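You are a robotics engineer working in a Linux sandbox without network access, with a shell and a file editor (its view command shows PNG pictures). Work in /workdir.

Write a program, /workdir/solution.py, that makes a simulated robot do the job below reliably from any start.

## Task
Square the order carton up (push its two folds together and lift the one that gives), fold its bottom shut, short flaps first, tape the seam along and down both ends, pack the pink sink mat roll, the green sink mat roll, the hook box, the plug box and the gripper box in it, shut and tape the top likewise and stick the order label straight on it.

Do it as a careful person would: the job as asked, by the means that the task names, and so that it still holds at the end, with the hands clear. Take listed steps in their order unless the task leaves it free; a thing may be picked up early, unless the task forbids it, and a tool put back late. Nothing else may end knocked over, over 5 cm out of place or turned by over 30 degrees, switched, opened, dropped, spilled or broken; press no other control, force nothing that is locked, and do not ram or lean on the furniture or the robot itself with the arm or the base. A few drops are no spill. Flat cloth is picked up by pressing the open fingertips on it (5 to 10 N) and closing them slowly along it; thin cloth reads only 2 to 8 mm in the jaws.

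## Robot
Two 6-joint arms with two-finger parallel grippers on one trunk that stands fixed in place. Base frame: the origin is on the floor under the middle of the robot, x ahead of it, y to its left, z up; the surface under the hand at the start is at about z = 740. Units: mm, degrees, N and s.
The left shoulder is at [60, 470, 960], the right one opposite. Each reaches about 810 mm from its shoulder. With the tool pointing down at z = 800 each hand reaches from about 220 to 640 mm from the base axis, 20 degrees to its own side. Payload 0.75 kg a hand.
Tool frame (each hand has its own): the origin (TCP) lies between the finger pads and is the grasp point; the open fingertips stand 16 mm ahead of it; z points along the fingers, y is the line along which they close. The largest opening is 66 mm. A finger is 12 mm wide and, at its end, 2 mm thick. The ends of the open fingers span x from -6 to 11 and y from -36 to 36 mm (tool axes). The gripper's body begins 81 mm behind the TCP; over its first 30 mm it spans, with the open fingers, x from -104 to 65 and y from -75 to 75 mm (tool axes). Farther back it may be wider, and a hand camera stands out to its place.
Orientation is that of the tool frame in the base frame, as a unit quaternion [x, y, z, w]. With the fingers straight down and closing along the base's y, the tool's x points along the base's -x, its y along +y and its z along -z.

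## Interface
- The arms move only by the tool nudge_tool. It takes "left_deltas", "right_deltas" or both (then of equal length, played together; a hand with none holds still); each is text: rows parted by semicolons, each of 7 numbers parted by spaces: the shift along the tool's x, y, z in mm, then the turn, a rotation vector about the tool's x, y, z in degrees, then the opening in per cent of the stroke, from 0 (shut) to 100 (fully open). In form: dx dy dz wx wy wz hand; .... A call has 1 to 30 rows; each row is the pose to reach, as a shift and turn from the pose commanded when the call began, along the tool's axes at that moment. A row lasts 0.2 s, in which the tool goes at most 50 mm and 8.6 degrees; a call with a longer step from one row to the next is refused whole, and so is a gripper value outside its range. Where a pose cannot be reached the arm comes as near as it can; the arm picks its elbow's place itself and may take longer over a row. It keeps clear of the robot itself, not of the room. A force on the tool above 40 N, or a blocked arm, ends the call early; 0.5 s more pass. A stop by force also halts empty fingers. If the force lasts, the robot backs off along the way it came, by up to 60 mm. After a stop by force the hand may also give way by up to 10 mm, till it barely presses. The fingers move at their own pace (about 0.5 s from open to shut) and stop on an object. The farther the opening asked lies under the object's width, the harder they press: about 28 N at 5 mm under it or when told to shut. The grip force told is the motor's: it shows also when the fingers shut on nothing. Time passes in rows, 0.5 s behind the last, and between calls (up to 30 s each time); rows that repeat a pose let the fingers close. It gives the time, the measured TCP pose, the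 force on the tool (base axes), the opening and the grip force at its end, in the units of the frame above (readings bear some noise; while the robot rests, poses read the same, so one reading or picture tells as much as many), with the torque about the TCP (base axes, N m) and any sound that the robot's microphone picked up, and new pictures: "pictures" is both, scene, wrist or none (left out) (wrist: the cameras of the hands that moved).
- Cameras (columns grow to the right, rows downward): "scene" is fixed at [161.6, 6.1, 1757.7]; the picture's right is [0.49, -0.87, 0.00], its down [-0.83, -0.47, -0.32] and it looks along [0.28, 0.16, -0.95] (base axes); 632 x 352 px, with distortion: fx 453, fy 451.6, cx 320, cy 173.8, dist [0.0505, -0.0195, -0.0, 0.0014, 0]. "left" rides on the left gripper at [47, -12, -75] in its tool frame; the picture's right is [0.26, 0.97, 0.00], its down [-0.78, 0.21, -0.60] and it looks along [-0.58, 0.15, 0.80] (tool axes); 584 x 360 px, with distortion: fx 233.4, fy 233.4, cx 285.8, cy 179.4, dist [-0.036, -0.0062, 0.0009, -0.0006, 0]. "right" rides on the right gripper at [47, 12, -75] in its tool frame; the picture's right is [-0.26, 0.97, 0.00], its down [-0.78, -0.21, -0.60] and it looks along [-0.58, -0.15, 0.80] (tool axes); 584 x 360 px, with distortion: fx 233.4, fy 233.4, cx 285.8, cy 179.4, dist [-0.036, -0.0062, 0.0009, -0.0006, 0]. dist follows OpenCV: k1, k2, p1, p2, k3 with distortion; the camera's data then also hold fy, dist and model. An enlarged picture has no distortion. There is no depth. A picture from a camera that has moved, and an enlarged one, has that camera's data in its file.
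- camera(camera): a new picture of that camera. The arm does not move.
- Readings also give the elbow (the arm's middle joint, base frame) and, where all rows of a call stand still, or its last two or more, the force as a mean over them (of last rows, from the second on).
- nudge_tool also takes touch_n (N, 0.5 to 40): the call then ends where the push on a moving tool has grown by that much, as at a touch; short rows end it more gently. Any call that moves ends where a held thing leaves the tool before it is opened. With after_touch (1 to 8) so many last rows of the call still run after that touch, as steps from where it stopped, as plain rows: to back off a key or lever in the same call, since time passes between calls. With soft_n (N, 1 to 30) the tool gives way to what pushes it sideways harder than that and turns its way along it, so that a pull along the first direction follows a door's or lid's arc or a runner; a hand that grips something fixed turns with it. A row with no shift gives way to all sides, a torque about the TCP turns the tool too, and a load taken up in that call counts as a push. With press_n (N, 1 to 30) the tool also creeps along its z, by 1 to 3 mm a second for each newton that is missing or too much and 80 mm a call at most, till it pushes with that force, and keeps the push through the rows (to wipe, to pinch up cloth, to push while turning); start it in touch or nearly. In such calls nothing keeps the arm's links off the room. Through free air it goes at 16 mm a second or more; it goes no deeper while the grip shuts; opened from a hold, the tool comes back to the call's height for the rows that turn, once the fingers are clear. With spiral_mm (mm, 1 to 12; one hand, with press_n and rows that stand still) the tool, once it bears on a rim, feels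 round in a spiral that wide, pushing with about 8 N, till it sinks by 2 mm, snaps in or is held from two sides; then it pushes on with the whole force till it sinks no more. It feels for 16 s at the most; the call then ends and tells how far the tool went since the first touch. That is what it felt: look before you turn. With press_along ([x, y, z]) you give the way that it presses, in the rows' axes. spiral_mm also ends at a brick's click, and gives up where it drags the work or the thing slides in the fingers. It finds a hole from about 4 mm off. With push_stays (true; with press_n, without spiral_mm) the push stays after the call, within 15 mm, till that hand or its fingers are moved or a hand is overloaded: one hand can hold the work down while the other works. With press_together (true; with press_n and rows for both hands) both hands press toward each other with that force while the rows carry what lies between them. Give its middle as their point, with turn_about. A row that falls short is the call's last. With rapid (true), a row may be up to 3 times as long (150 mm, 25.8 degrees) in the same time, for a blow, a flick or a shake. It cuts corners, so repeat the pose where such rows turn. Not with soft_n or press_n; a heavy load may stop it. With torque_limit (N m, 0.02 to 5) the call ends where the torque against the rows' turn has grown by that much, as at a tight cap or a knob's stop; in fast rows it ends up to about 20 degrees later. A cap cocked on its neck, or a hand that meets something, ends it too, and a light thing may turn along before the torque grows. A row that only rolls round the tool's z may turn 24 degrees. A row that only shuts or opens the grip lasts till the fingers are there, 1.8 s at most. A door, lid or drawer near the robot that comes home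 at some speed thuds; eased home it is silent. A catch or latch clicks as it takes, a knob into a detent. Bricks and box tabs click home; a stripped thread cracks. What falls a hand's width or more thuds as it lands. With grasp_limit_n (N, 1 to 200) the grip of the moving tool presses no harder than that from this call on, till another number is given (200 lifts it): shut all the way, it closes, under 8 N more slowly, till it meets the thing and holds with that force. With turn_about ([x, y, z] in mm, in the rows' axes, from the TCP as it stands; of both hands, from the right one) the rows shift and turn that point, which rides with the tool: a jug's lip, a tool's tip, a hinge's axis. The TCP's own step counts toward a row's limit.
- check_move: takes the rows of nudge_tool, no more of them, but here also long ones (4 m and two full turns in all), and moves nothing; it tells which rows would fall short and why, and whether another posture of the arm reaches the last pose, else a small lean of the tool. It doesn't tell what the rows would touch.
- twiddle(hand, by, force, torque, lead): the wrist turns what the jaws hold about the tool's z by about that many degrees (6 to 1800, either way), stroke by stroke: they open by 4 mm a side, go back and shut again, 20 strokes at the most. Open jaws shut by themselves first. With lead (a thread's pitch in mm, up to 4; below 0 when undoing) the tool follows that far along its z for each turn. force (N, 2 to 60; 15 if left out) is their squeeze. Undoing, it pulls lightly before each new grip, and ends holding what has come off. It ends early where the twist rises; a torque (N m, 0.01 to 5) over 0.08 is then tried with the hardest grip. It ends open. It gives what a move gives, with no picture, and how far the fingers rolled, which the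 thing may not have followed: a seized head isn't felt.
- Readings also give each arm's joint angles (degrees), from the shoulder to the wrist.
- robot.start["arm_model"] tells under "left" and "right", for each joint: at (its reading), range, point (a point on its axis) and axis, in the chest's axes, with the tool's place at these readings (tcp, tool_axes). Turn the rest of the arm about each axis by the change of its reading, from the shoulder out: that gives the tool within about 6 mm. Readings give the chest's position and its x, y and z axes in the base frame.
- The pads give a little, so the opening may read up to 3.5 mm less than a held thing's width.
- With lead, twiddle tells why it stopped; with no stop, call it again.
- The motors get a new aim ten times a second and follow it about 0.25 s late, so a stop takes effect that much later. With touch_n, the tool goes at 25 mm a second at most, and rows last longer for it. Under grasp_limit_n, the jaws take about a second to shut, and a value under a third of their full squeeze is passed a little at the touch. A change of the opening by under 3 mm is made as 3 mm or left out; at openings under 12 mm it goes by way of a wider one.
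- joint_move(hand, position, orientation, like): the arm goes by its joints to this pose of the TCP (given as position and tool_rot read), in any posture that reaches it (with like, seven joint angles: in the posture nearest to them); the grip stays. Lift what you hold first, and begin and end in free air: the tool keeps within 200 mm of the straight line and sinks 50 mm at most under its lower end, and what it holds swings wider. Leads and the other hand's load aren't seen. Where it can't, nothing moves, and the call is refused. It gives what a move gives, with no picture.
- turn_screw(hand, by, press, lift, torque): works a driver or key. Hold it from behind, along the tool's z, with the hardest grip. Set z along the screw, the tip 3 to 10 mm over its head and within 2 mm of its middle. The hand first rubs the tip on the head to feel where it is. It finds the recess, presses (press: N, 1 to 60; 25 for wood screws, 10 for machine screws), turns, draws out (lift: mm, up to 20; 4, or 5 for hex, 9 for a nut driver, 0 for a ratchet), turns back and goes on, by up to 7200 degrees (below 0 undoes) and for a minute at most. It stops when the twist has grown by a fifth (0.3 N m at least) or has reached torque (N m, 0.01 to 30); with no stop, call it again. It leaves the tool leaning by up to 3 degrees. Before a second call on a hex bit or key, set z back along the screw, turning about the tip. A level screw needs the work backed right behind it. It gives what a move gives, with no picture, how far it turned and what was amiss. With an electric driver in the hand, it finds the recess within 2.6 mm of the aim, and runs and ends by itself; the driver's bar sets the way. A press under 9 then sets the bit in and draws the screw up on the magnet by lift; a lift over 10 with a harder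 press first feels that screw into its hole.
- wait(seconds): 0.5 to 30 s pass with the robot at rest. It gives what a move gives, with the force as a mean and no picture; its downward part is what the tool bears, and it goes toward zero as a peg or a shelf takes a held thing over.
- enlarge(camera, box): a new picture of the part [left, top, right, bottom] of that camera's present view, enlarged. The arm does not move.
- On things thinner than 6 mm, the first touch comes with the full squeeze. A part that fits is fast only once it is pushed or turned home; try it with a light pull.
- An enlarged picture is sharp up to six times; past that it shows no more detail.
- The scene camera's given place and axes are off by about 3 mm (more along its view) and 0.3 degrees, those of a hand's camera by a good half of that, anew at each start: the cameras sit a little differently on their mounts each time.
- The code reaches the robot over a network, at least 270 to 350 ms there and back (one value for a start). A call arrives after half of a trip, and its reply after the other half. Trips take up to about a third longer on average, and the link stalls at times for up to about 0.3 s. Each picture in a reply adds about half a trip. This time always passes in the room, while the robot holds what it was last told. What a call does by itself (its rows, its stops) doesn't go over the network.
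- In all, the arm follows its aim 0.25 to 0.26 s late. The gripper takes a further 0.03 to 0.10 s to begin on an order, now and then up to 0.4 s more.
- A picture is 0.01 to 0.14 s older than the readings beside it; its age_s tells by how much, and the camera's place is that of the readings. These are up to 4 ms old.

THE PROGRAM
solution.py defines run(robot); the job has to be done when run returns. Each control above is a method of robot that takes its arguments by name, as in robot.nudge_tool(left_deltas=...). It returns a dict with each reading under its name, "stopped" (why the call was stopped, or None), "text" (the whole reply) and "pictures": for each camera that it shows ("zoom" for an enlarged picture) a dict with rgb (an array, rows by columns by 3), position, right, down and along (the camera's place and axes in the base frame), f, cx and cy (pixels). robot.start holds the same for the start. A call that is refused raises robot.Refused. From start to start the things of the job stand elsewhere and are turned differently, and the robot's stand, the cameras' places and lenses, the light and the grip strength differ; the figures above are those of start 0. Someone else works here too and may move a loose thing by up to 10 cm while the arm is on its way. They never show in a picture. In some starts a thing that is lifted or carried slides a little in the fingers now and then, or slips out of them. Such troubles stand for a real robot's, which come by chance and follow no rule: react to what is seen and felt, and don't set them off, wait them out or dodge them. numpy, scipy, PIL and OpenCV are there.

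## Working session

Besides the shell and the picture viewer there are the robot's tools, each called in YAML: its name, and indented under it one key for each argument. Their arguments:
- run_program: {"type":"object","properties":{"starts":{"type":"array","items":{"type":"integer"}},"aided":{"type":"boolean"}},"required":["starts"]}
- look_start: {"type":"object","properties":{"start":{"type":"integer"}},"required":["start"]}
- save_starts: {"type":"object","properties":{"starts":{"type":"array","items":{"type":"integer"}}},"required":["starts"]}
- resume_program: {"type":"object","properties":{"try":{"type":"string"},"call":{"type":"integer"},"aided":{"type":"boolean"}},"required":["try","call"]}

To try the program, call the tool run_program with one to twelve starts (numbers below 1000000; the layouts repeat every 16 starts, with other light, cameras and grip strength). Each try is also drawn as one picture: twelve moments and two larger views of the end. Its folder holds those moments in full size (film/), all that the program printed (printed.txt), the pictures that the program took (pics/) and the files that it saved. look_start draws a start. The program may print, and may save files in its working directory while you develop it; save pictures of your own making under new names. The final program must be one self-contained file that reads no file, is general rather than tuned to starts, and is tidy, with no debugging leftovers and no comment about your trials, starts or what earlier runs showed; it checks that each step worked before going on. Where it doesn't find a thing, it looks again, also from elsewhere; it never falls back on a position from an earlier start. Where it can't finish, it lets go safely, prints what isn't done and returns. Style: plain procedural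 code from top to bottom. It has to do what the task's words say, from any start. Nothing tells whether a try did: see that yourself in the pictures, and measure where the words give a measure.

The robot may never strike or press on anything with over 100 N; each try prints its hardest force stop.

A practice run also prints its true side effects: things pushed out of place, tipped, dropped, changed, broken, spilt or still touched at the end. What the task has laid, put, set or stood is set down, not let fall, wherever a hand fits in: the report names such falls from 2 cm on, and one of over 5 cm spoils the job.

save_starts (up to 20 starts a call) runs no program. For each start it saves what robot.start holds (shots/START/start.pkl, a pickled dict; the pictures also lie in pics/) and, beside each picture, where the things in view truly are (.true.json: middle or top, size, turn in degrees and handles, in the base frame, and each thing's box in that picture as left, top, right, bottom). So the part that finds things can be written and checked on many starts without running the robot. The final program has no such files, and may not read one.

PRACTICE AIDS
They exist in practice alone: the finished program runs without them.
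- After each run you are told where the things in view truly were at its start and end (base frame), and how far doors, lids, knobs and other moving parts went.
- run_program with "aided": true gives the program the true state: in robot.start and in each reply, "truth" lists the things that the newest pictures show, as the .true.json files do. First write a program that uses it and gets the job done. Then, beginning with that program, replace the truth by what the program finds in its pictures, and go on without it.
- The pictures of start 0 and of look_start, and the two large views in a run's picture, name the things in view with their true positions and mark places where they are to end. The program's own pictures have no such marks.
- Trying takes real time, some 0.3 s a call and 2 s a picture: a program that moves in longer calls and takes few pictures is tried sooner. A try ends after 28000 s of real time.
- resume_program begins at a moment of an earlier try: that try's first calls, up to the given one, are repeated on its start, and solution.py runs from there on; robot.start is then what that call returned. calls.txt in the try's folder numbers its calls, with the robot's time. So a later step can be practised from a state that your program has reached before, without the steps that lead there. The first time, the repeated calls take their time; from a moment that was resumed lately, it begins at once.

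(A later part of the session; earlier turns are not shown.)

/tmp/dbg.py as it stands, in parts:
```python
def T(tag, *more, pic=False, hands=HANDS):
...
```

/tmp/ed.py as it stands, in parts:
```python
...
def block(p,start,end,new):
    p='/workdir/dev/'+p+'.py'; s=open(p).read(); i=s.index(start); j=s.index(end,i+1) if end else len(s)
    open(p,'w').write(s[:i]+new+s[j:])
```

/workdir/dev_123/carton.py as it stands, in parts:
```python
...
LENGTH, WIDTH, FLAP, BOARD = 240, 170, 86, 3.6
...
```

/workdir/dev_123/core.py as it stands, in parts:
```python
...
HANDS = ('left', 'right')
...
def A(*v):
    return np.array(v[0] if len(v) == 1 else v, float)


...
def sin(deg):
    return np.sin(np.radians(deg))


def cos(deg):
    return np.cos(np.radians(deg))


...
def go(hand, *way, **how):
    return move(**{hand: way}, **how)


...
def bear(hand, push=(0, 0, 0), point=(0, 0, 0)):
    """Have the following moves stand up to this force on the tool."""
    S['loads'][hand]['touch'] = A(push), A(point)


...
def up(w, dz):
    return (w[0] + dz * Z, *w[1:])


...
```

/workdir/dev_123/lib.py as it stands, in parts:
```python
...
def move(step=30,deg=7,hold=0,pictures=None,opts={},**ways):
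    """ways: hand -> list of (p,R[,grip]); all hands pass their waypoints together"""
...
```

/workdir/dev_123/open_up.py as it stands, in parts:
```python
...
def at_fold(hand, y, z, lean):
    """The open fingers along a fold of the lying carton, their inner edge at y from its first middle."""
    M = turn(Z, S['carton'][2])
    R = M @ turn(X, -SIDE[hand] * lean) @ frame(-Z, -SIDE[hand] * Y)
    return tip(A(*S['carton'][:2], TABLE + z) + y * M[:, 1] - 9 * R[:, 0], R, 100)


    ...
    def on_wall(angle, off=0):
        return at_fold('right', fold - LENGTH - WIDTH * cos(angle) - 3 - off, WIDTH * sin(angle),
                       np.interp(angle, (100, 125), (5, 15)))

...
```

```bash
cd /workdir && cp final_123.py solution.py && cat dev/open_up.py && cat mkdbg.sh && cat /tmp/dbg.py
```

```text
# ---------------------------------------------------------------- opening the carton

def flap(hinge, inward, along, shift, tilt, camera=1):
    """A place on a flap's hinge. There the wrist tilts along the hinge, with its camera ahead (1) or behind (-1)."""
    return {'hinge': hinge + shift * along, 'inward': inward, 'along': along, 'tilt': tilt, 'camera': camera}


def flap_way(f, angle):
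    return sin(angle) * f['inward'] + cos(angle) * Z


def flap_axes(f, angle, tilted=1):
    tilt, way = tilted * f['tilt'], flap_way(f, angle)
    return frame(-cos(tilt) * way - sin(tilt) * f['along'], f['camera'] * (cos(tilt) * f['along'] - sin(tilt) * way))


def pinching(f, angle, opening=0, r=62, lean=None):
    """The fingers on both sides of the flap."""
    return f['hinge'] + r * flap_way(f, angle), flap_axes(f, angle if lean is None else lean), opening


def pushing(f, angle, lean, opening, r, tilted=1, off=2):
    """The outer fingertip on the flap's outside."""
    point = f['hinge'] + r * flap_way(f, angle) + off * flap_way(f, angle - 90)
    return tip(point + 0.33 * opening * flap_way(f, lean + 90), flap_axes(f, lean, tilted), opening)


def lay_out():
    """Slide the flat carton to where both folds are free for the fingers."""
    cam, sides = view('scene'), {1: [300], -1: [-240]}
    for name in list(THINGS)[:5]:
        for place in candidates(name, cam)[:1]:
            solids = shape(name, *place)
            for x, y, _ in placed(solids, *edge_points(solids, 10)[:2]):
                if abs(x - 445) < 140:
                    sides[np.sign(place[1])].append(y)
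    goal = A(445, (min(sides[1]) + max(sides[-1])) / 2, 0)
    T('lay out', f1(goal), i0([min(sides[1]), max(sides[-1])]))

    def fingers(place, z):
        return {h: [tip(A(*place[:2], z) + turn(Z, place[2]) @ (side * 125 * Y), turn(X, -10 * side) @ DOWN, 0)]
                for h, side in SIDE.items()}

    for _ in range(3):
        place = measure(lying, S['carton'], (30, 30, 8, 0.1))[:3]
        if (abs(place - goal) < (15, 8, 3)).all():
            return
        move(step=45, **{h: swing(h, w[0]) for h, w in fingers(place, TABLE + 120).items()})
        move(**fingers(place, TABLE + 30))
        for h in HANDS:
            bear(h, 5 * Z)
        move(step=8, give=0, **fingers(place, TABLE + 10))
        for way in (goal, goal):
            move(step=8, give=12, free=Z, **fingers(way, TABLE + 10))
            T('slide')
        for h in HANDS:
            bear(h)
        move(**{h: [(pose(h)[0] + 40 * Z, at(h)[1])] for h in HANDS}, give=0)
        S['carton'][:3] = goal
        park(*HANDS)


def corner(hand):
    """The edge of the fingertips on the camera's side."""
    p, R = pose(hand)
    return p + R @ A(9, 0, 16)


def at_fold(hand, y, z, lean):
    """The open fingers along a fold of the lying carton, their inner edge at y from its first middle."""
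    M = turn(Z, S['carton'][2])
    R = M @ turn(X, -SIDE[hand] * lean) @ frame(-Z, -SIDE[hand] * Y)
    return tip(A(*S['carton'][:2], TABLE + z) + y * M[:, 1] - 9 * R[:, 0], R, 100)


def squeeze(angle, newtons, rise, give=0, shift=0):
    """Hold the two folds where they are when the walls meet at this angle; gives their distance."""
    fold = (LENGTH + WIDTH) / 2 - shift
    high = np.interp(angle, (50, 95), (0, 28))
    left = at_fold('left', fold + BOARD * sin(angle) - high / np.tan(np.radians(max(angle, 90))), 4 + high,
                   np.interp(angle, (45, 95), (12, 36)))
    right = at_fold('right', fold - LENGTH - WIDTH * cos(angle) - 2 * sin(angle),
                    rise + WIDTH * (sin(angle) - sin(FLAT)), np.interp(angle, (40, 100, 125), (20, 5, 15)))
    way = unit(left[0] - right[0])
    bear('left', newtons * way + 2 * Z * (angle < 50))
    bear('right', -newtons * way)
    move(step=6, hold=1, give=give, left=[left], right=[right])
    return norm(corner('left') - corner('right'))


def start_fold(rise):
    """Push the flat carton's folds together and lift the right one; tells whether the walls part."""
    def both(out, z, lean):
        return {h: [at_fold(h, SIDE[h] * ((LENGTH + WIDTH) / 2 + out[k]), z, lean[k])] for k, h in enumerate(HANDS)}

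    move(step=45, **{h: swing(h, w[0]) for h, w in both((-20, -20), 130, (-10, -10)).items()})
    move(**both((-20, -20), 24, (-15, -15)), fix=1)
    move(step=6, **both((24, 36), 24, (-15, -15)))
    move(step=10, **both((7, 7), 24, (12, 20)), fix=1)
    for h in HANDS:
        bear(h, 3 * Z)
    move(step=8, hold=1, give=0, **both((7, 7), 2, (12, 20)))
    floor = {h: corner(h)[2] - TABLE for h in HANDS}
    T('floor', f1(list(floor.values())), pic=True)
    if max(floor.values()) < 9:
        bear('right')
        go('right', at_fold('right', -(LENGTH + WIDTH) / 2 - 3, floor['right'] + rise, 20), step=5, fix=2)
        for newtons in (5, 12):
            span = squeeze(FLAT, newtons, floor['right'] + rise)
            T('touch', round(span, 1), round(corner('right')[2] - TABLE - floor['right'], 1))
        for angle, newtons in ((9, 13), (10, 15), (22, 15)):
            closer = span - squeeze(angle, newtons, floor['right'] + rise)
            T('lift', angle, round(closer, 1))
            if closer > 20:
                break
        if 4 < closer < 20:
            return True
        squeeze(FLAT, 6, floor['right'] + rise + 3)
    for h in HANDS:
        bear(h)
    move(give=0, **{h: [(pose(h)[0] + A(0, 8 * SIDE[h], 4), at(h)[1]), (pose(h)[0] + 60 * Z, at(h)[1])] for h in HANDS})
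    park(*HANDS)
    return False


def square_up():
    """Open the carton and bend it past square, so that it stays open."""
    for rise in (3.5, 5, 2, 4, 3):
        lay_out()
        if start_fold(rise):
            break
    else:
        raise Trouble('the carton did not open')
    ck('p')
    for angle in (32, 44, 56, 68, 80, 90, 100):
        shift = min(WIDTH * (1 - cos(angle)), S['carton'][1] + 93)
        span = squeeze(angle, np.interp(angle, (30, 60), (13, 8)), 6, give=10, shift=shift)
        if span < 280:
            break
        T('open', angle, round(span), round(np.sqrt(LENGTH ** 2 + WIDTH ** 2 + 2 * LENGTH * WIDTH * cos(angle))), pic=angle in (56, 80, 100))
    fold = (LENGTH + WIDTH) / 2 - shift

    def on_wall(angle, off=0):
        return at_fold('right', fold - LENGTH - WIDTH * cos(angle) - 3 - off, WIDTH * sin(angle),
                       np.interp(angle, (100, 125), (5, 15)))

    bear('left')
    bear('right', A(0, -3, 9))
    move(step=8, give=0, left=[at_fold('left', fold + 30, 32, 36), at_fold('left', fold + 85, 75, 36)],
         right=[on_wall(106), on_wall(112)])
    T('alone', pic=True)
    go('left', at_fold('left', fold + 175, 150, 36))
    for angle in (120, 128, 135):
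        go('right', on_wall(angle), step=8, give=8)
        T('bend', angle, pic=angle == 135)
    bear('right')
    go('right', *[on_wall(angle, 3) for angle in range(128, 70, -8)], step=6, give=0)
    T('eased', pic=True)
    go('right', up(on_wall(80, 30), 70))
    park(*HANDS)
    x, y, yaw, _ = S['carton']
    shear = measure(lying, A(*(A(x, y, 0) + turn(Z, yaw) @ Y * (fold - LENGTH / 2))[:2], yaw, 90), (15, 30, 5, 20))[3]
    require(abs(shear - 90) < 25, 'the carton does not stay open')


def holds_board(hand):
    return 0.8 < width(hand) < 9


def stand_up():
    """Take the open carton by a bottom flap, tip it bottom up and turn its seam towards the robot."""
    def held(centre, M, opening=0):
        hinge = -WIDTH / 2 * A(cos(shear), sin(shear), 0) + A(0, -BOARD / 2, LONG_HINGE)
        p, R, _ = pinching(flap(hinge, Y, -X, 30, 35), 0)
        return centre + M @ p, M @ R, opening

    def tipped(t, clear):
        M = turn(Z, yaw * (1 - t)) @ turn(Y, 90 * t - 90) @ turn(Z, 90)
        centre = A(x, y, 0) + (spot() - A(x, y, 0)) * min(1, 2 * t)
        high = clear + abs(M[2]) @ A(0, WIDTH / 2 * sin(shear) + BOARD, FLAP + LONG_HINGE)
        return held(centre + (TABLE + high) * Z, M)

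    def turned(t, clear):
        M = turn(Z, 90 - 90 * t) @ turn(X, clear / 4)
        return held(spot() + (TABLE + clear + FLAP + LONG_HINGE) * Z, M)

    for _ in range(4):
        x, y, yaw, shear = measure(lying, S['carton'], (25, 30, 6, 20))
        first = (*tipped(0, 0)[:2], 85)
        before = up(back(first, 75), 12)
        go('right', *swing('right', up(before, 140)), step=45)
        go('right', before, fix=1)
        go('right', first, step=12, fix=1)
        grip('right', 0)
        T('flap', pic=True)
        if holds_board('right'):
            go('right', *[tipped(t, 14) for t in np.linspace(0, 1, 7)], step=15, deg=5, give=0)
            T('tipped', pic=True)
        if holds_board('right'):
            break
        withdraw('right')
    else:
        raise Trouble('the carton could not be lifted by its flap')
    go('right', *[turned(t, 22) for t in np.linspace(0, 1, 7)], step=15, deg=4, give=0)
    T('turned', pic=True)
    go('right', turned(1, 1), step=6, hold=1, give=0)
    grip('right', 100)
    go('right', back(at('right'), 70), step=15, give=0)
    park('right')
    S['carton'] = A(*spot()[:2], 0, shear)
    look([0] * 4)
#!/bin/sh
cd /workdir/dev; cat head.py core.py see.py carton.py calib.py things.py open_up.py close.py tape.py pack.py label.py final.py > ../solution.py
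sed "s/MORE/${1:-pass}/" /tmp/dbg.py >> ../solution.py


def T(tag, *more, pic=False, hands=HANDS):
    if tag not in ('open', 'alone', 'bend', 'eased', 'lift', 'lay out', 'again'):
        return
    s = ' '.join(map(str, (tag, *more)))
    if tag in ('alone', 'bend', 'eased', 'again') or tag == 'open' and more[0] >= 80:
        t = {t['name'].replace('order carton ', ''): t for t in S['robot'].camera(camera='scene').get('truth', [])}
        s += ' L%s R%s' % tuple(np.round(corner(h)).astype(int).tolist() for h in HANDS)
        s += ' | ' + ' '.join('%s=%s,%s' % (k[:6], np.round(v['centre']).astype(int).tolist(), round(v.get('now', v.get('yaw', 0))))
                             for k, v in t.items() if k in ('back wall', 'left wall', 'right wall', 'order carton'))
    print(s.replace(', ', ','))


def f1(v): return np.round(A(v), 1).tolist()
def i0(v): return np.round(v).astype(int).tolist()
def ck(*a): pass
def force(h): return A(S['reply'][h + '_force'])
def LOOK(*a): pass
def flaps(*a): pass
def SEEN(*a): pass


def run(robot):
    begin(robot)
    try:
        calibrate()
        square_up()
        print('square', f1(S['carton']))
        MORE
    except Trouble as trouble:
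        print('Stopped', trouble, f1(S['carton']))
```

```bash
cd /workdir && ls | head -80; ls runs 2>/dev/null | tail -5; for f in $(ls -d */125* 125* try*125* 2>/dev/null); do echo $f; done; cat /tmp/ends.py | head -30
```

```text
__pycache__
b.sh
c.sh
dev
dev_087
dev_090
dev_092
dev_093
dev_096
dev_109
dev_110
dev_121
dev_123
dry.sh
final_093.py
final_096.py
final_109.py
final_110.py
final_119.py
final_121.py
final_123.py
last.sh
mk.py
mkdbg.sh
mkres.py
mont.py
pics
runs
shots
solution.py
start0
sum.sh
t.sh
123_start163
124_start147
124_start163
125_start147
125_start163
runs/125_start147
runs/125_start163
import sys,cv2,numpy as np,glob
run=sys.argv[1]; ks=sys.argv[2:]
ims=[]
for k in ks:
    im=cv2.imread(f'runs/{run}_start{k}/film.png')
    c=im[620:980,0:640].copy()
    cv2.putText(c,k,(5,350),0,0.9,(0,255,255),2)
    ims.append(c)
while len(ims)%3: ims.append(np.zeros_like(ims[0]))
cv2.imwrite('/tmp/ends.png',np.vstack([np.hstack(ims[i:i+3]) for i in range(0,len(ims),3)]))
```

```bash
cd /workdir && cat dev/head.py dev/core.py && grep -n "def lying" -A32 dev/carton.py && grep -n "^def measure" -A40 dev/carton.py
```

```text
"""Pack an order: open the carton, shut and tape its bottom, fill it, shut and tape its top, and label it.

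Things are found by fitting their outlines to the cameras' pictures. The arms are soft, so their sag, friction
and joint errors are modelled and made up for. Units are mm, degrees and N; a pose is (position, axes[, opening]).
"""
import contextlib
import re

import cv2
import numpy as np
from scipy.spatial.transform import Rotation

X, Y, Z = np.eye(3)
HANDS = ('left', 'right')
SIDE = {'left': 1, 'right': -1}
S = {}  # the robot, its latest reply, what each hand was told and what is known of the carton


class Trouble(Exception):
    """A step did not work."""


def require(condition, trouble):
    if not condition:
        raise Trouble(trouble)


# ---------------------------------------------------------------- geometry

def A(*v):
    return np.array(v[0] if len(v) == 1 else v, float)


def norm(v):
    return float(np.linalg.norm(v))


def unit(v):
    return A(v) / norm(v)


def sin(deg):
    return np.sin(np.radians(deg))


def cos(deg):
    return np.cos(np.radians(deg))


def spin(vector):
    return Rotation.from_rotvec(np.radians(vector)).as_matrix()


def turn(axis, deg):
    return spin(unit(axis) * deg)


def rotvec(R):
    return np.degrees(Rotation.from_matrix(R).as_rotvec())


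def frame(z, x):
    """Tool axes with the fingers along z and the camera side towards x."""
    z = unit(z)
    x = unit(A(x) - (A(x) @ z) * z)
    return np.column_stack([x, np.cross(z, x), z])


def between(a, b, t):
    return a[0] + (b[0] - a[0]) * t, a[1] @ spin(rotvec(a[1].T @ b[1]) * t)


def apart(a, b):
    """Shift and turn from pose b to pose a, in base axes."""
    return np.r_[a[0] - b[0], rotvec(a[1] @ b[1].T)]


def shifted(p, d):
    return p[0] + d[:3], spin(d[3:]) @ p[1]


def wrap(deg, period=360):
    return (deg + period / 2) % period - period / 2


def limited(v, most):
    return v * min(1, most / max(norm(v), 1e-9))


# ---------------------------------------------------------------- the arms

# Degrees of sag per metre of lever (elbow, wrist, TCP) and of friction, for each joint.
SAG = A([[0, 0, 0], [3.0, -1.0, 1.0], [0, 3.7, 0.2], [0, 0, 1.5], [0, 0, 2.0], [0, 0, 0]])
SAG_AT_REST = A(0, -0.7, 0.6, 0, 0, 0)
FRICTION = A(0.27, 0.58, 0.52, 0.28, 0.19, 0.37)
YIELD = A(1.1, 0.24, 0.33, 0.75, 1.5, 5.0)  # degrees per N m
MOST_LEAD = 57  # an arm that trails its command by much more counts as blocked
UPPER_ARM, FOREARM, WRIST = 305.9, 300.0, 199.7


def reach(hand, p, R):
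    """How far the wrist stands from the shoulder."""
    return norm(p - WRIST * R[:, 2] - S['shoulder'][hand])


def arm(hand, p, R):
    """Joint angles, joint axes and points on these axes for a tool pose."""
    shoulder, wrist = S['shoulder'][hand], p - WRIST * R[:, 2]
    v = wrist - shoulder
    d = min(norm(v), UPPER_ARM + FOREARM - 1)
    waist = np.arctan2(v[1], v[0])
    out, side = A(np.cos(waist), np.sin(waist), 0), A(-np.sin(waist), np.cos(waist), 0)
    upper = np.arctan2(v @ out, v[2]) - np.arccos((UPPER_ARM ** 2 + d * d - FOREARM ** 2) / (2 * UPPER_ARM * d))
    elbow = shoulder + UPPER_ARM * (np.sin(upper) * out + np.cos(upper) * Z)
    fore = unit(wrist - elbow)
    F = np.column_stack([np.cross(side, fore), side, fore])
    M = F.T @ R
    roll, pitch = np.arctan2(M[1, 2], M[0, 2]), np.arccos(np.clip(M[2, 2], -1, 1))
    q = np.degrees([waist, upper, np.arctan2(fore @ out, fore[2]) - upper, roll, pitch, np.arctan2(M[2, 1], -M[2, 0])])
    axes = A(Z, side, side, fore, F @ A(-np.sin(roll), np.cos(roll), 0), R[:, 2])
    return q, axes, A(shoulder, shoulder, elbow, wrist, wrist, wrist)


def tool_at(hand, q):
    upper = turn(Z, q[0]) @ turn(Y, q[1])
    fore = upper @ turn(Y, q[2])
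    R = fore @ turn(Z, q[3]) @ turn(Y, q[4]) @ turn(Z, q[5])
    return S['shoulder'][hand] + UPPER_ARM * upper[:, 2] + FOREARM * fore[:, 2] + WRIST * R[:, 2], R


def sway(hand, p, R):
    """The tool's shift and turn for one degree of each joint."""
    _, axes, points = arm(hand, p, R)
    return np.vstack([np.radians(np.cross(axes, p - points)).T, axes.T])


def lead(hand, p, R, heading):
    """How far the command has to lie off a pose to make up for sag, friction, joint errors and loads."""
    _, axes, points = arm(hand, p, R)
    levers = A([[np.cross(m - o, Z) @ a for m in (points[2], points[3], p)] for a, o in zip(axes, points)])
    dq = (SAG * levers).sum(1) / 1000 + SAG_AT_REST + FRICTION * heading - S['errors'][hand][:6]
    for push, point in S['loads'][hand].values():
        dq -= YIELD * (np.cross(p + R @ point - points, push) * axes).sum(1) / 1000
    return sway(hand, p, R) @ dq


def reading(hand):
    return A(S['reply'][hand + '_position']), Rotation.from_quat(S['reply'][hand + '_tool_rot']).as_matrix()


def pose(hand):
    """Where the tool truly is."""
    read = reading(hand)
    return shifted(read, sway(hand, *read) @ S['errors'][hand][:6])


def width(hand):
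    return S['reply'][hand + '_gripper_width']


def at(hand, *opening):
    return (*S['aim'][hand], *opening)


def miss(hand):
    return pose(hand)[0] - S['aim'][hand][0]


def begin(robot):
    S.update({'robot': robot, 'reply': robot.start, 'heard': [], 'upright': False, 'gun drift': np.zeros(3)})
    S['shoulder'] = {h: A(robot.start['chest position']) + A(robot.start['arm_model'][h]['point'][1]) for h in HANDS}
    S['errors'] = {'scene': np.zeros(6), 'left': np.zeros(12), 'right': np.zeros(12)}
    S['lens'], S['things'] = robot.start['pictures']['scene'], dict(THINGS)
    S['aim'] = {h: pose(h) for h in HANDS}
    S['told'] = {h: reading(h) for h in HANDS}
    S['opening'] = {h: 100 for h in HANDS}
    S['loads'] = {h: {} for h in HANDS}
    for key in ('heading', 'trim', 'push'):
        S[key] = {h: np.zeros(6) for h in HANDS}


def reachable(hand, p, R, near):
    """Joint angles for the pose, on from the ones given, that keep clear of the joints' stops."""
    q = near + wrap(arm(hand, p, R)[0] - near)
    return np.clip(q, (-170, -100, 12, -166, 0, -170), (170, 68.5, 174, 166, 123, 170))


def strain(hand, p, R):
    """A measure of how awkward a pose is for the arm."""
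    q = arm(hand, p, R)[0]
    over = A(q[1] - 64, abs(q[3]) - 70, 25 - q[4], abs(q[5]) - 155, reach(hand, p, R) - 580)
    return np.maximum(over, 0).sum() + abs(q[5]) / 40


def shortfall(hand, p, R):
    """How far the arm stays short of a pose."""
    return norm(apart(tool_at(hand, reachable(hand, p, R, np.zeros(6))), (p, R)))


def curve(hand, a, b):
    """The way from pose a to pose b; the wrist rolls the long way round where its stop is in the way."""
    rolls = np.unwrap([arm(hand, *between(a, b, t))[0][5] for t in np.linspace(0, 1, 9)], period=360)
    extra = wrap(rolls[-1]) - rolls[-1]
    return lambda t: (between(a, b, t)[0], between(a, b, t)[1] @ turn(Z, extra * t))


def path_rows(ways, step, deg):
    """Cut the hands' ways into rows; all hands pass their waypoints together."""
    rows = {h: [] for h in ways}
    last, opening = {h: S['aim'][h] for h in ways}, dict(S['opening'])
    for k in range(max(map(len, ways.values()))):
        goal = {h: way[min(k, len(way) - 1)] for h, way in ways.items()}
        curves = {h: curve(h, last[h], goal[h]) for h in ways}
        gaps = [10 * apart(c(0.1), c(0)) for c in curves.values()]
        count = int(max(1, *[np.ceil(max(norm(g[:3]) / step, norm(g[3:]) / deg) - 1e-6) for g in gaps]))
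        for h in ways:
            opening[h] = goal[h][2] if len(goal[h]) > 2 else opening[h]
            rows[h] += [(*curves[h]((i + 1) / count), opening[h]) for i in range(count)]
        last = goal
    return rows


def send(rows, options, restore=True):
    """Send commanded poses, 30 rows a call. Tells why the arms stopped, if they did.

    A stop leaves both arms where they are, so an arm that was only holding on is given its command again.
    """
    fine = {h: [] for h in rows}
    last = {h: S['told'][h] for h in rows}
    for k in range(len(next(iter(rows.values())))):
        gaps = [apart(rows[h][k], last[h]) for h in rows]
        count = int(max(1, *[np.ceil(max(norm(g[:3]) / 48, norm(g[3:]) / 8.4)) for g in gaps]))
        for h in rows:
            fine[h] += [(*between(last[h], rows[h][k], (i + 1) / count), rows[h][k][2]) for i in range(count)]
            last[h] = rows[h][k]
    for first in range(0, len(next(iter(fine.values()))), 30):
        call = dict(options)
        for h in rows:
            p0, R0 = S['told'][h]
            part = fine[h][first:first + 30]
            call[h + '_deltas'] = ';'.join(' '.join('%.3f' % v for v in (*(R0.T @ (p - p0)), *rotvec(R0.T @ R), g))
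                                           for p, R, g in part)
            S['told'][h], S['opening'][h] = part[-1][:2], part[-1][2]
        S['reply'] = S['robot'].nudge_tool(**call)
        S['heard'] += re.findall(r'\b(rip|snap|thud)\b', S['reply']['text'])
        stopped = S['reply']['stopped']
        if stopped:
            holding_on = {h: [(*S['told'][h], S['opening'][h])] for h in HANDS if h not in rows}
            S['told'] = {h: reading(h) for h in HANDS}
            if holding_on and restore:
                send(holding_on, {}, restore=False)
            return stopped
        if 'out of reach' in S['reply']['text']:
            S['told'].update({h: shifted(pose(h), lead(h, *pose(h), S['heading'][h])) for h in rows})
            return 'out of reach'
    return None


def move(step=30, deg=7, hold=0, give=None, fix=0, free=None, options={}, **ways):
    """Take the hands through their waypoints (position, axes[, opening]).

    In free air (give=None) the error left at the end trims the following commands, and is
    corrected up to `fix` times. In touch, at most `give` mm of it are added as a push.
    """
    rows, told = path_rows(ways, step, deg), {h: [] for h in ways}
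    for h in ways:
        if give is None:
            S['push'][h] = np.zeros(6)
        before, joints = arm(h, *pose(h))[0], arm(h, *S['told'][h])[0]
        for p, R, g in rows[h]:
            if reach(h, p, R) > 594:
                print('REACH', h, round(reach(h, p, R)))
            q = arm(h, p, R)[0]
            S['heading'][h] = np.clip(S['heading'][h] + wrap(q - before) / 0.15, -1, 1)
            before = q
            ahead = lead(h, p, R, S['heading'][h]) + S['trim'][h] + S['push'][h]
            joints = reachable(h, *shifted((p, R), ahead * min(1, MOST_LEAD / norm(ahead[:3]))), joints)
            told[h].append((*tool_at(h, joints), g))
        told[h] += told[h][-1:] * hold
        S['aim'][h] = rows[h][-1][:2]
    stopped = send(told, options)
    for h in ways:
        error = apart(S['aim'][h], pose(h))
        if stopped:
            print('STOP', stopped)
            S['aim'][h], S['push'][h], S['trim'][h] = pose(h), np.zeros(6), np.zeros(6)
        elif give is None:
            if norm(error[:3]) > 15:
                print('MISS', h, np.round(error), np.round(force(h)), S['reply']['text'][:200])
            S['trim'][h] = S['trim'][h] + np.r_[limited(error[:3], 8), limited(error[3:], 2)]
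        else:
            if free is not None:
                error[:3] -= (error[:3] @ free) * free
            push = S['push'][h] + error
            S['push'][h] = np.r_[limited(push[:3], give), limited(push[3:], give / 8)]
    off = [h for h in ways if norm(miss(h)) > 2]
    if fix and off and not stopped:
        return move(give=give, fix=fix - 1, free=free, **{h: [at(h)] for h in off})
    return not stopped


def go(hand, *way, **how):
    return move(**{hand: way}, **how)


def swing(hand, goal):
    """Waypoints to a pose along which all joints turn evenly, but the tool does not dip."""
    a, b = arm(hand, *S['aim'][hand])[0], arm(hand, *goal[:2])[0]
    count = int(norm(b - a) // 7) + 2
    way = [(*tool_at(hand, q), *goal[2:]) for q in np.linspace(a, b, count)]
    return [up(w, max(0, z - w[0][2])) for w, z in zip(way, np.linspace(way[0][0][2], way[-1][0][2], count))][1:]


def grip(hand, opening, **options):
    send({hand: [(*S['told'][hand], opening)] * 2}, options)


def bear(hand, push=(0, 0, 0), point=(0, 0, 0)):
    """Have the following moves stand up to this force on the tool."""
    S['loads'][hand]['touch'] = A(push), A(point)


def wait(seconds):
    S['reply'] = S['robot'].wait(seconds=seconds)


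def up(w, dz):
    return (w[0] + dz * Z, *w[1:])


def back(w, d):
    return (w[0] - d * w[1][:, 2], *w[1:])


def tip(point, R, *opening):
    """The pose that has the middle between the fingertips at this point."""
    return (A(point) - 16 * R[:, 2], R, *opening)
32:def lying(x, y, yaw, shear):
33-    """The carton on a long wall, its bottom flaps towards the robot."""
34-    centre = A(x, y, TABLE + BOARD + WIDTH / 2 * sin(shear))
35-    return carton_solids(centre, turn(Z, yaw) @ frame(-X, -Y), shear, [0] * 4, [0] * 4)
36-
37-
38-def standing(x, y, yaw, shear, *flaps):
39-    """The carton with an open end up: on its other end's flaps or, once that is shut, on that."""
40-    lower = 90 if S['upright'] else 0
41-    return carton_solids(A(x, y, hinge_height() - SHORT_HINGE), turn(Z, yaw), shear, flaps, [lower] * 4)
42-
43-
44-def hinge_height():
45-    return TABLE + (BOARD / 2 if S['upright'] else FLAP) + LONG_HINGE + SHORT_HINGE
46-
47-
48-def measure(model, guess, spread):
49-    """Fit a model of the carton to the scene camera's picture; failing that, search wider and with all cameras."""
50-    def attempt(dx, dy, turned):
51-        start = guess + np.r_[dx, dy, turned, np.zeros(len(guess) - 3)]
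52-        x, found = fit(lambda x: (model(*x), cams), start, spread, CARDBOARD, spans=(40, 30, 20, 10, 5, 3))
53-        LOOK(model, start, spread, cams, x, found)
54-        return share(found) - norm(x[:2] - guess[:2]) / 1500, x
55-
56-    cams = [view('scene', A(*guess[:2], 830), 250)]
57-    score, x = attempt(0, 0, 0)
58-    if score < 0.5:
59-        cams = [view('scene', A(*guess[:2], 830), 320)] + [view(h) for h in HANDS]
60-        around = [(60 * dx, 70 * dy, 0) for dx in (-1, 0, 1) for dy in (-1, 0, 1)] + [(0, 0, -25), (0, 0, 25)]
61-        score, x = max([(score, x)] + [attempt(*offset) for offset in around], key=lambda result: result[0])
62-    require(score > 0.3, 'the carton is not as expected')
63-    S['carton'], S['panels'] = x, model(*x)
64-    return x
48:def measure(model, guess, spread):
49-    """Fit a model of the carton to the scene camera's picture; failing that, search wider and with all cameras."""
50-    def attempt(dx, dy, turned):
51-        start = guess + np.r_[dx, dy, turned, np.zeros(len(guess) - 3)]
52-        x, found = fit(lambda x: (model(*x), cams), start, spread, CARDBOARD, spans=(40, 30, 20, 10, 5, 3))
53-        LOOK(model, start, spread, cams, x, found)
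54-        return share(found) - norm(x[:2] - guess[:2]) / 1500, x
55-
56-    cams = [view('scene', A(*guess[:2], 830), 250)]
57-    score, x = attempt(0, 0, 0)
58-    if score < 0.5:
59-        cams = [view('scene', A(*guess[:2], 830), 320)] + [view(h) for h in HANDS]
60-        around = [(60 * dx, 70 * dy, 0) for dx in (-1, 0, 1) for dy in (-1, 0, 1)] + [(0, 0, -25), (0, 0, 25)]
61-        score, x = max([(score, x)] + [attempt(*offset) for offset in around], key=lambda result: result[0])
62-    require(score > 0.3, 'the carton is not as expected')
63-    S['carton'], S['panels'] = x, model(*x)
64-    return x
65-
66-
67-def place():
68-    """The middle between the standing carton's short hinges, and the directions of its long and short walls."""
69-    x, y, yaw, shear = S['carton'][:4]
70-    return A(x, y, hinge_height()), turn(Z, yaw) @ X, turn(Z, yaw + shear) @ X
71-
72-
73-def look(flaps):
74-    """Measure the standing carton, and check that its flaps stand at about these angles."""
75-    seen = measure(standing, np.r_[S['carton'][:4], flaps], (15, 15, 5, 0.3 if S['upright'] else 6) + (10,) * 4)
76-    require(abs(seen[4:] - flaps).max() < 28, 'the flaps do not stand as they should')
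77-    return place()
78-
79-
80-def spot():
81-    """Where the carton stands to be shut: x, y and yaw."""
82-    return A(410, -10, -2) if S['upright'] else A(398, -10, 0)
```

```bash
cd /workdir && cat runs/125_start147/printed.txt runs/125_start163/printed.txt; head -31 dev/carton.py; grep -n "def park" -A28 dev/*.py | cut -c1-170; grep -n "def withdraw" -A10 dev/*.py | cut -c1-170
```

```text
lay out [445.0,52.1,0.0] [293,-189]
MISS right [ -6.  -4. -15.  -0.   0.  -0.] [-5. -5.  0.] time_s: 131.5
left_position: [461.6, 235.2, 892.8]
left_tool_rot: [0.715, -0.693, -0.054, -0.07]
left_force: [-4.7, 2.9, -0.1]
left_wrist_torque: [0.01, 0.06, -0.04]
left_gripper_width: 66.0
left_fing
lift 9 0.8
lift 10 0.7
lift 22 6.5
open 32 394 395
open 44 381 381
open 56 362 363
open 68 335 342
open 80 305 317 L[453,118,767] R[444,-150,912] | order =[452,-3,755],-91 left w=[454,103,853],86 right =[449,-139,827],86 back w=[451,-32,926],94
alone L[451,203,810] R[439,-59,899] | order =[443,-14,742],-90 left w=[444,145,819],116 right =[443,-98,821],116 back w=[444,61,898],64
bend 120 L[451,287,894] R[436,-39,882] | order =[440,-21,742],-90 right =[440,-90,812],127 back w=[441,82,881],53 left w=[441,152,810],127
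bend 128 L[452,287,894] R[442,-28,866] | order =[441,-20,742],-90 right =[440,-83,806],134 back w=[441,97,868],46
bend 135 L[452,287,895] R[445,-11,863] | order =[444,-7,742],-90 right =[444,-68,805],135 back w=[445,114,865],45 left w=[445,175,802],135
eased L[453,287,896] R[452,-190,901] | order =[445,-6,742],-90 right =[445,-134,828],86 back w=[445,-18,915],94 left w=[446,110,829],86
square [444.2, -11.0, -0.3, 86.0]
lay out [445.0,46.6,0.0] [292,-198]
MISS right [  0.  -6. -15.  -2.   1.  -0.] [-4. -4. -0.] time_s: 111.7
left_position: [446.9, 159.0, 888.3]
left_tool_rot: [-0.022, 0.996, -0.09, 0.012]
left_force: [-3.8, 4.0, 0.6]
left_wrist_torque: [0.03, 0.05, -0.08]
left_gripper_width: 0.0
left_finger_
lift 9 0.6
lift 10 0.7
lift 22 6.4
open 32 395 395
open 44 381 381
open 56 365 363
open 68 336 342
open 80 305 317 L[449,114,763] R[438,-151,913] | order =[439,-6,753],-92 left w=[444,103,850],87 right =[434,-140,828],87 back w=[438,-31,924],93
alone L[453,204,810] R[437,-61,899] | order =[433,-13,742],-91 left w=[437,146,819],116 right =[431,-97,821],116 back w=[435,61,898],64
bend 120 L[455,288,891] R[434,-43,879] | order =[433,5,742],-91 right =[433,-75,818],120 back w=[434,89,893],60 left w=[435,169,816],120
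bend 128 L[455,288,892] R[438,-27,867] | order =[433,29,742],-92 right =[431,-51,818],120 left w=[438,192,817],120 back w=[436,113,893],60
bend 135 L[455,288,892] R[439,-12,855] | order =[433,33,742],-92 right =[431,-38,813],126 left w=[438,204,811],126 back w=[436,133,883],54
eased L[456,288,894] R[442,-191,903] | order =[438,42,742],-90 right =[438,-112,822],68 back w=[438,-22,903],112 left w=[439,132,823],68
square [441.0, 9.6, -0.8, 67.4]


# ---------------------------------------------------------------- the carton

TABLE = 740
LENGTH, WIDTH, FLAP, BOARD = 240, 170, 86, 3.6
LONG_HINGE, SHORT_HINGE = 50.5, 46.5  # from the middle of the walls
FLAT = 2  # the angle between the walls of the flat carton


def carton_solids(centre, axes, shear, ahead, behind):
    """The carton's panels. The axes run along the long walls, across them and through the tube.

    ahead and behind give the flaps' angles at the tube's two ends (0: in line with the wall,
    90: shut), in the order: short walls at -e and +e, long walls at +t and -t.
    """
    e, t, a = axes.T
    s = cos(shear) * e + sin(shear) * t
    out = []
    for k, (middle, along, length, hinge) in enumerate((
            (-LENGTH / 2 * e, -s, WIDTH, SHORT_HINGE), (LENGTH / 2 * e, s, WIDTH, SHORT_HINGE),
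            (WIDTH / 2 * s, -e, LENGTH, LONG_HINGE), (-WIDTH / 2 * s, e, LENGTH, LONG_HINGE))):
        outward = np.cross(along, a)
        middle = centre + middle + BOARD / 2 * outward
        out.append(solid(middle, frame(a, along), length + 1, BOARD, 2 * hinge))
        for end, angle in ((a, ahead[k]), (-a, behind[k])):
            d = cos(angle) * end - sin(angle) * outward
            out.append(solid(middle + hinge * end + FLAP / 2 * d, frame(d, along), length - 6, BOARD, FLAP))
    return out


dev/calib.py:13:def parking(hand):
dev/calib.py-14-    """The pose at rest in which the arm hides the least of the table from the scene camera."""
dev/calib.py-15-    def rest(waist, out, high):
dev/calib.py-16-        M = turn(Z, waist)
dev/calib.py-17-        return S['shoulder'][hand] + M @ A(out, -25, high), M @ DOWN, 100
dev/calib.py-18-
dev/calib.py-19-    def hidden(place):
dev/calib.py-20-        covered = first_hit(lens, pixels, arm_solids(hand, *place[:2], 66)) >= 0
dev/calib.py-21-        return covered @ weights + norm(place[0] - folded[0][0]) / 12000
dev/calib.py-22-
dev/calib.py-23-    lens = with_arrays(S['lens'])
dev/calib.py-24-    points = np.mgrid[270:660:20, -450:451:20, 760:901:140].reshape(3, -1).T
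dev/calib.py-25-    weights = np.where(abs(points[:, 1]) < 200, 3, points[:, 2] < 800)
dev/calib.py-26-    pixels, weights = project(lens, points), weights / weights.sum()
dev/calib.py-27-    folded = [rest(waist, 190, 160) for waist in (0, -30, -60, -90)]
dev/calib.py-28-    stretched = [rest(waist, 480, 40) for waist in (-60, -90, -120) if hand == 'right']
dev/calib.py-29-    return min(folded + stretched, key=hidden)
dev/calib.py-30-
dev/calib.py-31-
dev/calib.py:32:def park(*hands):
dev/calib.py-33-    move(step=45, deg=8, **{h: [up(at(h), max(0, 1000 - at(h)[0][2]))] for h in hands})
dev/calib.py-34-    move(step=45, deg=8, **{h: swing(h, parking(h)) for h in hands})
dev/calib.py-35-
dev/calib.py-36-
dev/calib.py-37-def survey():
dev/calib.py-38-    shots = [picture('scene', WORK, 230)]
dev/calib.py-39-    for h in HANDS:
dev/calib.py-40-        for q in VIEWS * A(SIDE[h], 1, 1, SIDE[h], 1, SIDE[h]):
dev/calib.py-41-            go(h, *swing(h, tool_at(h, q)), step=45, deg=8, hold=2)
dev/calib.py-42-            shots.append(picture(h))
dev/calib.py-43-        park(h)
dev/calib.py-44-    return shots + [picture('scene', WORK, 230)]
dev/calib.py-45-
dev/calib.py-46-
dev/calib.py-47-def colour_gains(cams):
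dev/calib.py-48-    """Gains that give the table its true colour in a camera's pictures: it is the bluest large thing there."""
dev/calib.py-49-    x, y = np.mgrid[320:630:8, -560:561:8].reshape(2, -1)
dev/calib.py-50-    colours = []
dev/calib.py-51-    for cam in cams:
dev/calib.py-52-        pixels = project(cam, np.column_stack([x, y, np.full(len(x), TABLE)]))
dev/calib.py-53-        pixels = pixels[in_picture(cam, pixels) & (first_hit(cam, pixels, cam['hiding']) < 0)].astype(int)
dev/calib.py-54-        colours.append(cam['rgb'][pixels[:, 1], pixels[:, 0]] + 1.0)
dev/calib.py-55-    colours = np.vstack(colours)
dev/calib.py-56-    blue = np.log(colours[:, 2] / colours[:, 0])
dev/calib.py-57-    return A(120, 130, 138) / np.median(colours[abs(blue - np.percentile(blue, 80)) < 0.08], 0)
dev/calib.py-58-
dev/calib.py-59-
dev/calib.py-60-def calibrate():
dev/close.py:25:def withdraw(*hands):
dev/close.py-26-    """Open the fingers, draw them back and park the hands."""
dev/close.py-27-    move(hold=2, give=0, **{h: [at(h, 100)] for h in hands})
dev/close.py-28-    move(step=15, give=0, **{h: [back(at(h), 70)] for h in hands})
dev/close.py-29-    park(*hands)
dev/close.py-30-
dev/close.py-31-
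dev/close.py-32-def take_long_flaps(where):
dev/close.py-33-    """Pinch both long flaps and set the carton square on a spot by them."""
dev/close.py-34-    def long_flaps(C, e, t):
dev/close.py-35-        return {h: flap(C + side * (WIDTH + BOARD) / 2 * t + 4 * Z, side * np.cross(Z, e), -e, 0, 10)
```

```bash
cd /workdir && grep -h "^square" runs/*/printed.txt | awk -F, '{print $NF}' | tr -d '] ' | tail -80 | tr '\n' ' '; echo; grep -l "^square" runs/*/printed.txt | tail -3; cat dev/final.py | head -60; cat /tmp/ed.py
```

```text
86.0 67.4 
runs/125_start147/printed.txt
runs/125_start163/printed.txt


# ---------------------------------------------------------------- the job

def seal():
    """Shut the upper end, short flaps first, and tape it."""
    spread()
    shut_short()
    hold_short()
    shut_long()
    tape()


def let_go():
    """Put the tape gun back if it is held, open the fingers and lift both hands clear."""
    S['loads']['left'].clear()
    withdraw('left')
    leave_gun()
    S['loads']['right'].clear()
    withdraw('right')


def run(robot):
    begin(robot)
    steps = [('find the carton', calibrate), ('square the carton up', square_up), ('stand it bottom up', stand_up),
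             ('shut and tape the bottom', seal), ('turn the carton over', turn_over), ('pack the goods', pack),
             ('shut and tape the top', seal), ('stick the label on', stick_label)]
    for k, (name, step) in enumerate(steps):
        try:
            step()
        except (Trouble, robot.Refused) as trouble:
            print(f'Stopped, as {trouble}. Not done: ' + '; '.join(left for left, _ in steps[k:]) + '.')
            with contextlib.suppress(Trouble, robot.Refused):
                let_go()
            return
        print(f'Done: {name}.')
def edit(p,*pairs):
    p='/workdir/dev/'+p+'.py'; s=open(p).read()
    for a,b in pairs:
        assert s.count(a)==1,(p,a,s.count(a))
        s=s.replace(a,b)
    open(p,'w').write(s)
def block(p,start,end,new):
    p='/workdir/dev/'+p+'.py'; s=open(p).read(); i=s.index(start); j=s.index(end,i+1) if end else len(s)
    open(p,'w').write(s[:i]+new+s[j:])
```

```bash
cd /workdir && python3 - <<'E'
exec(open('/tmp/ed.py').read())
block('open_up',"    bear('left')\n    bear('right', A(0, -3, 9))","    go('right', up(on_wall(80, 30), 70))",'''    def on_top(angle, off=0):
        """Pressing on the upper wall keeps a stiff carton from sliding away."""
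        return at_fold('left', fold - WIDTH * cos(angle) - 30, WIDTH * sin(angle) + 3 * BOARD + off, 15)

    bear('left')
    bear('right', A(0, -3, 9))
    move(step=8, give=0, left=[at_fold('left', fold + 30, 32, 36), at_fold('left', fold + 85, 75, 36)],
         right=[on_wall(106), on_wall(112)])
    T('alone', pic=True)
    go('left', at_fold('left', fold + 175, 150, 36), at_fold('left', fold + 150, 215, 25), on_top(116, 35), fix=1)
    T('again')
    bear('left', 5 * Z)
    bear('right', A(0, -2, 4))
    for angle in (118, 125, 132, 137):
        move(step=8, give=8, left=[on_top(angle)], right=[on_wall(angle - 4)])
        T('bend', angle, pic=angle == 137)
    for h in HANDS:
        bear(h)
    move(step=6, give=0, left=[on_top(128), on_top(120, 3), on_top(112, 15), on_top(104, 35)],
         right=[on_wall(angle, 3) for angle in range(124, 70, -8)])
    T('eased', pic=True)
''')
E
./mkdbg.sh
```

```text
(no output)
```

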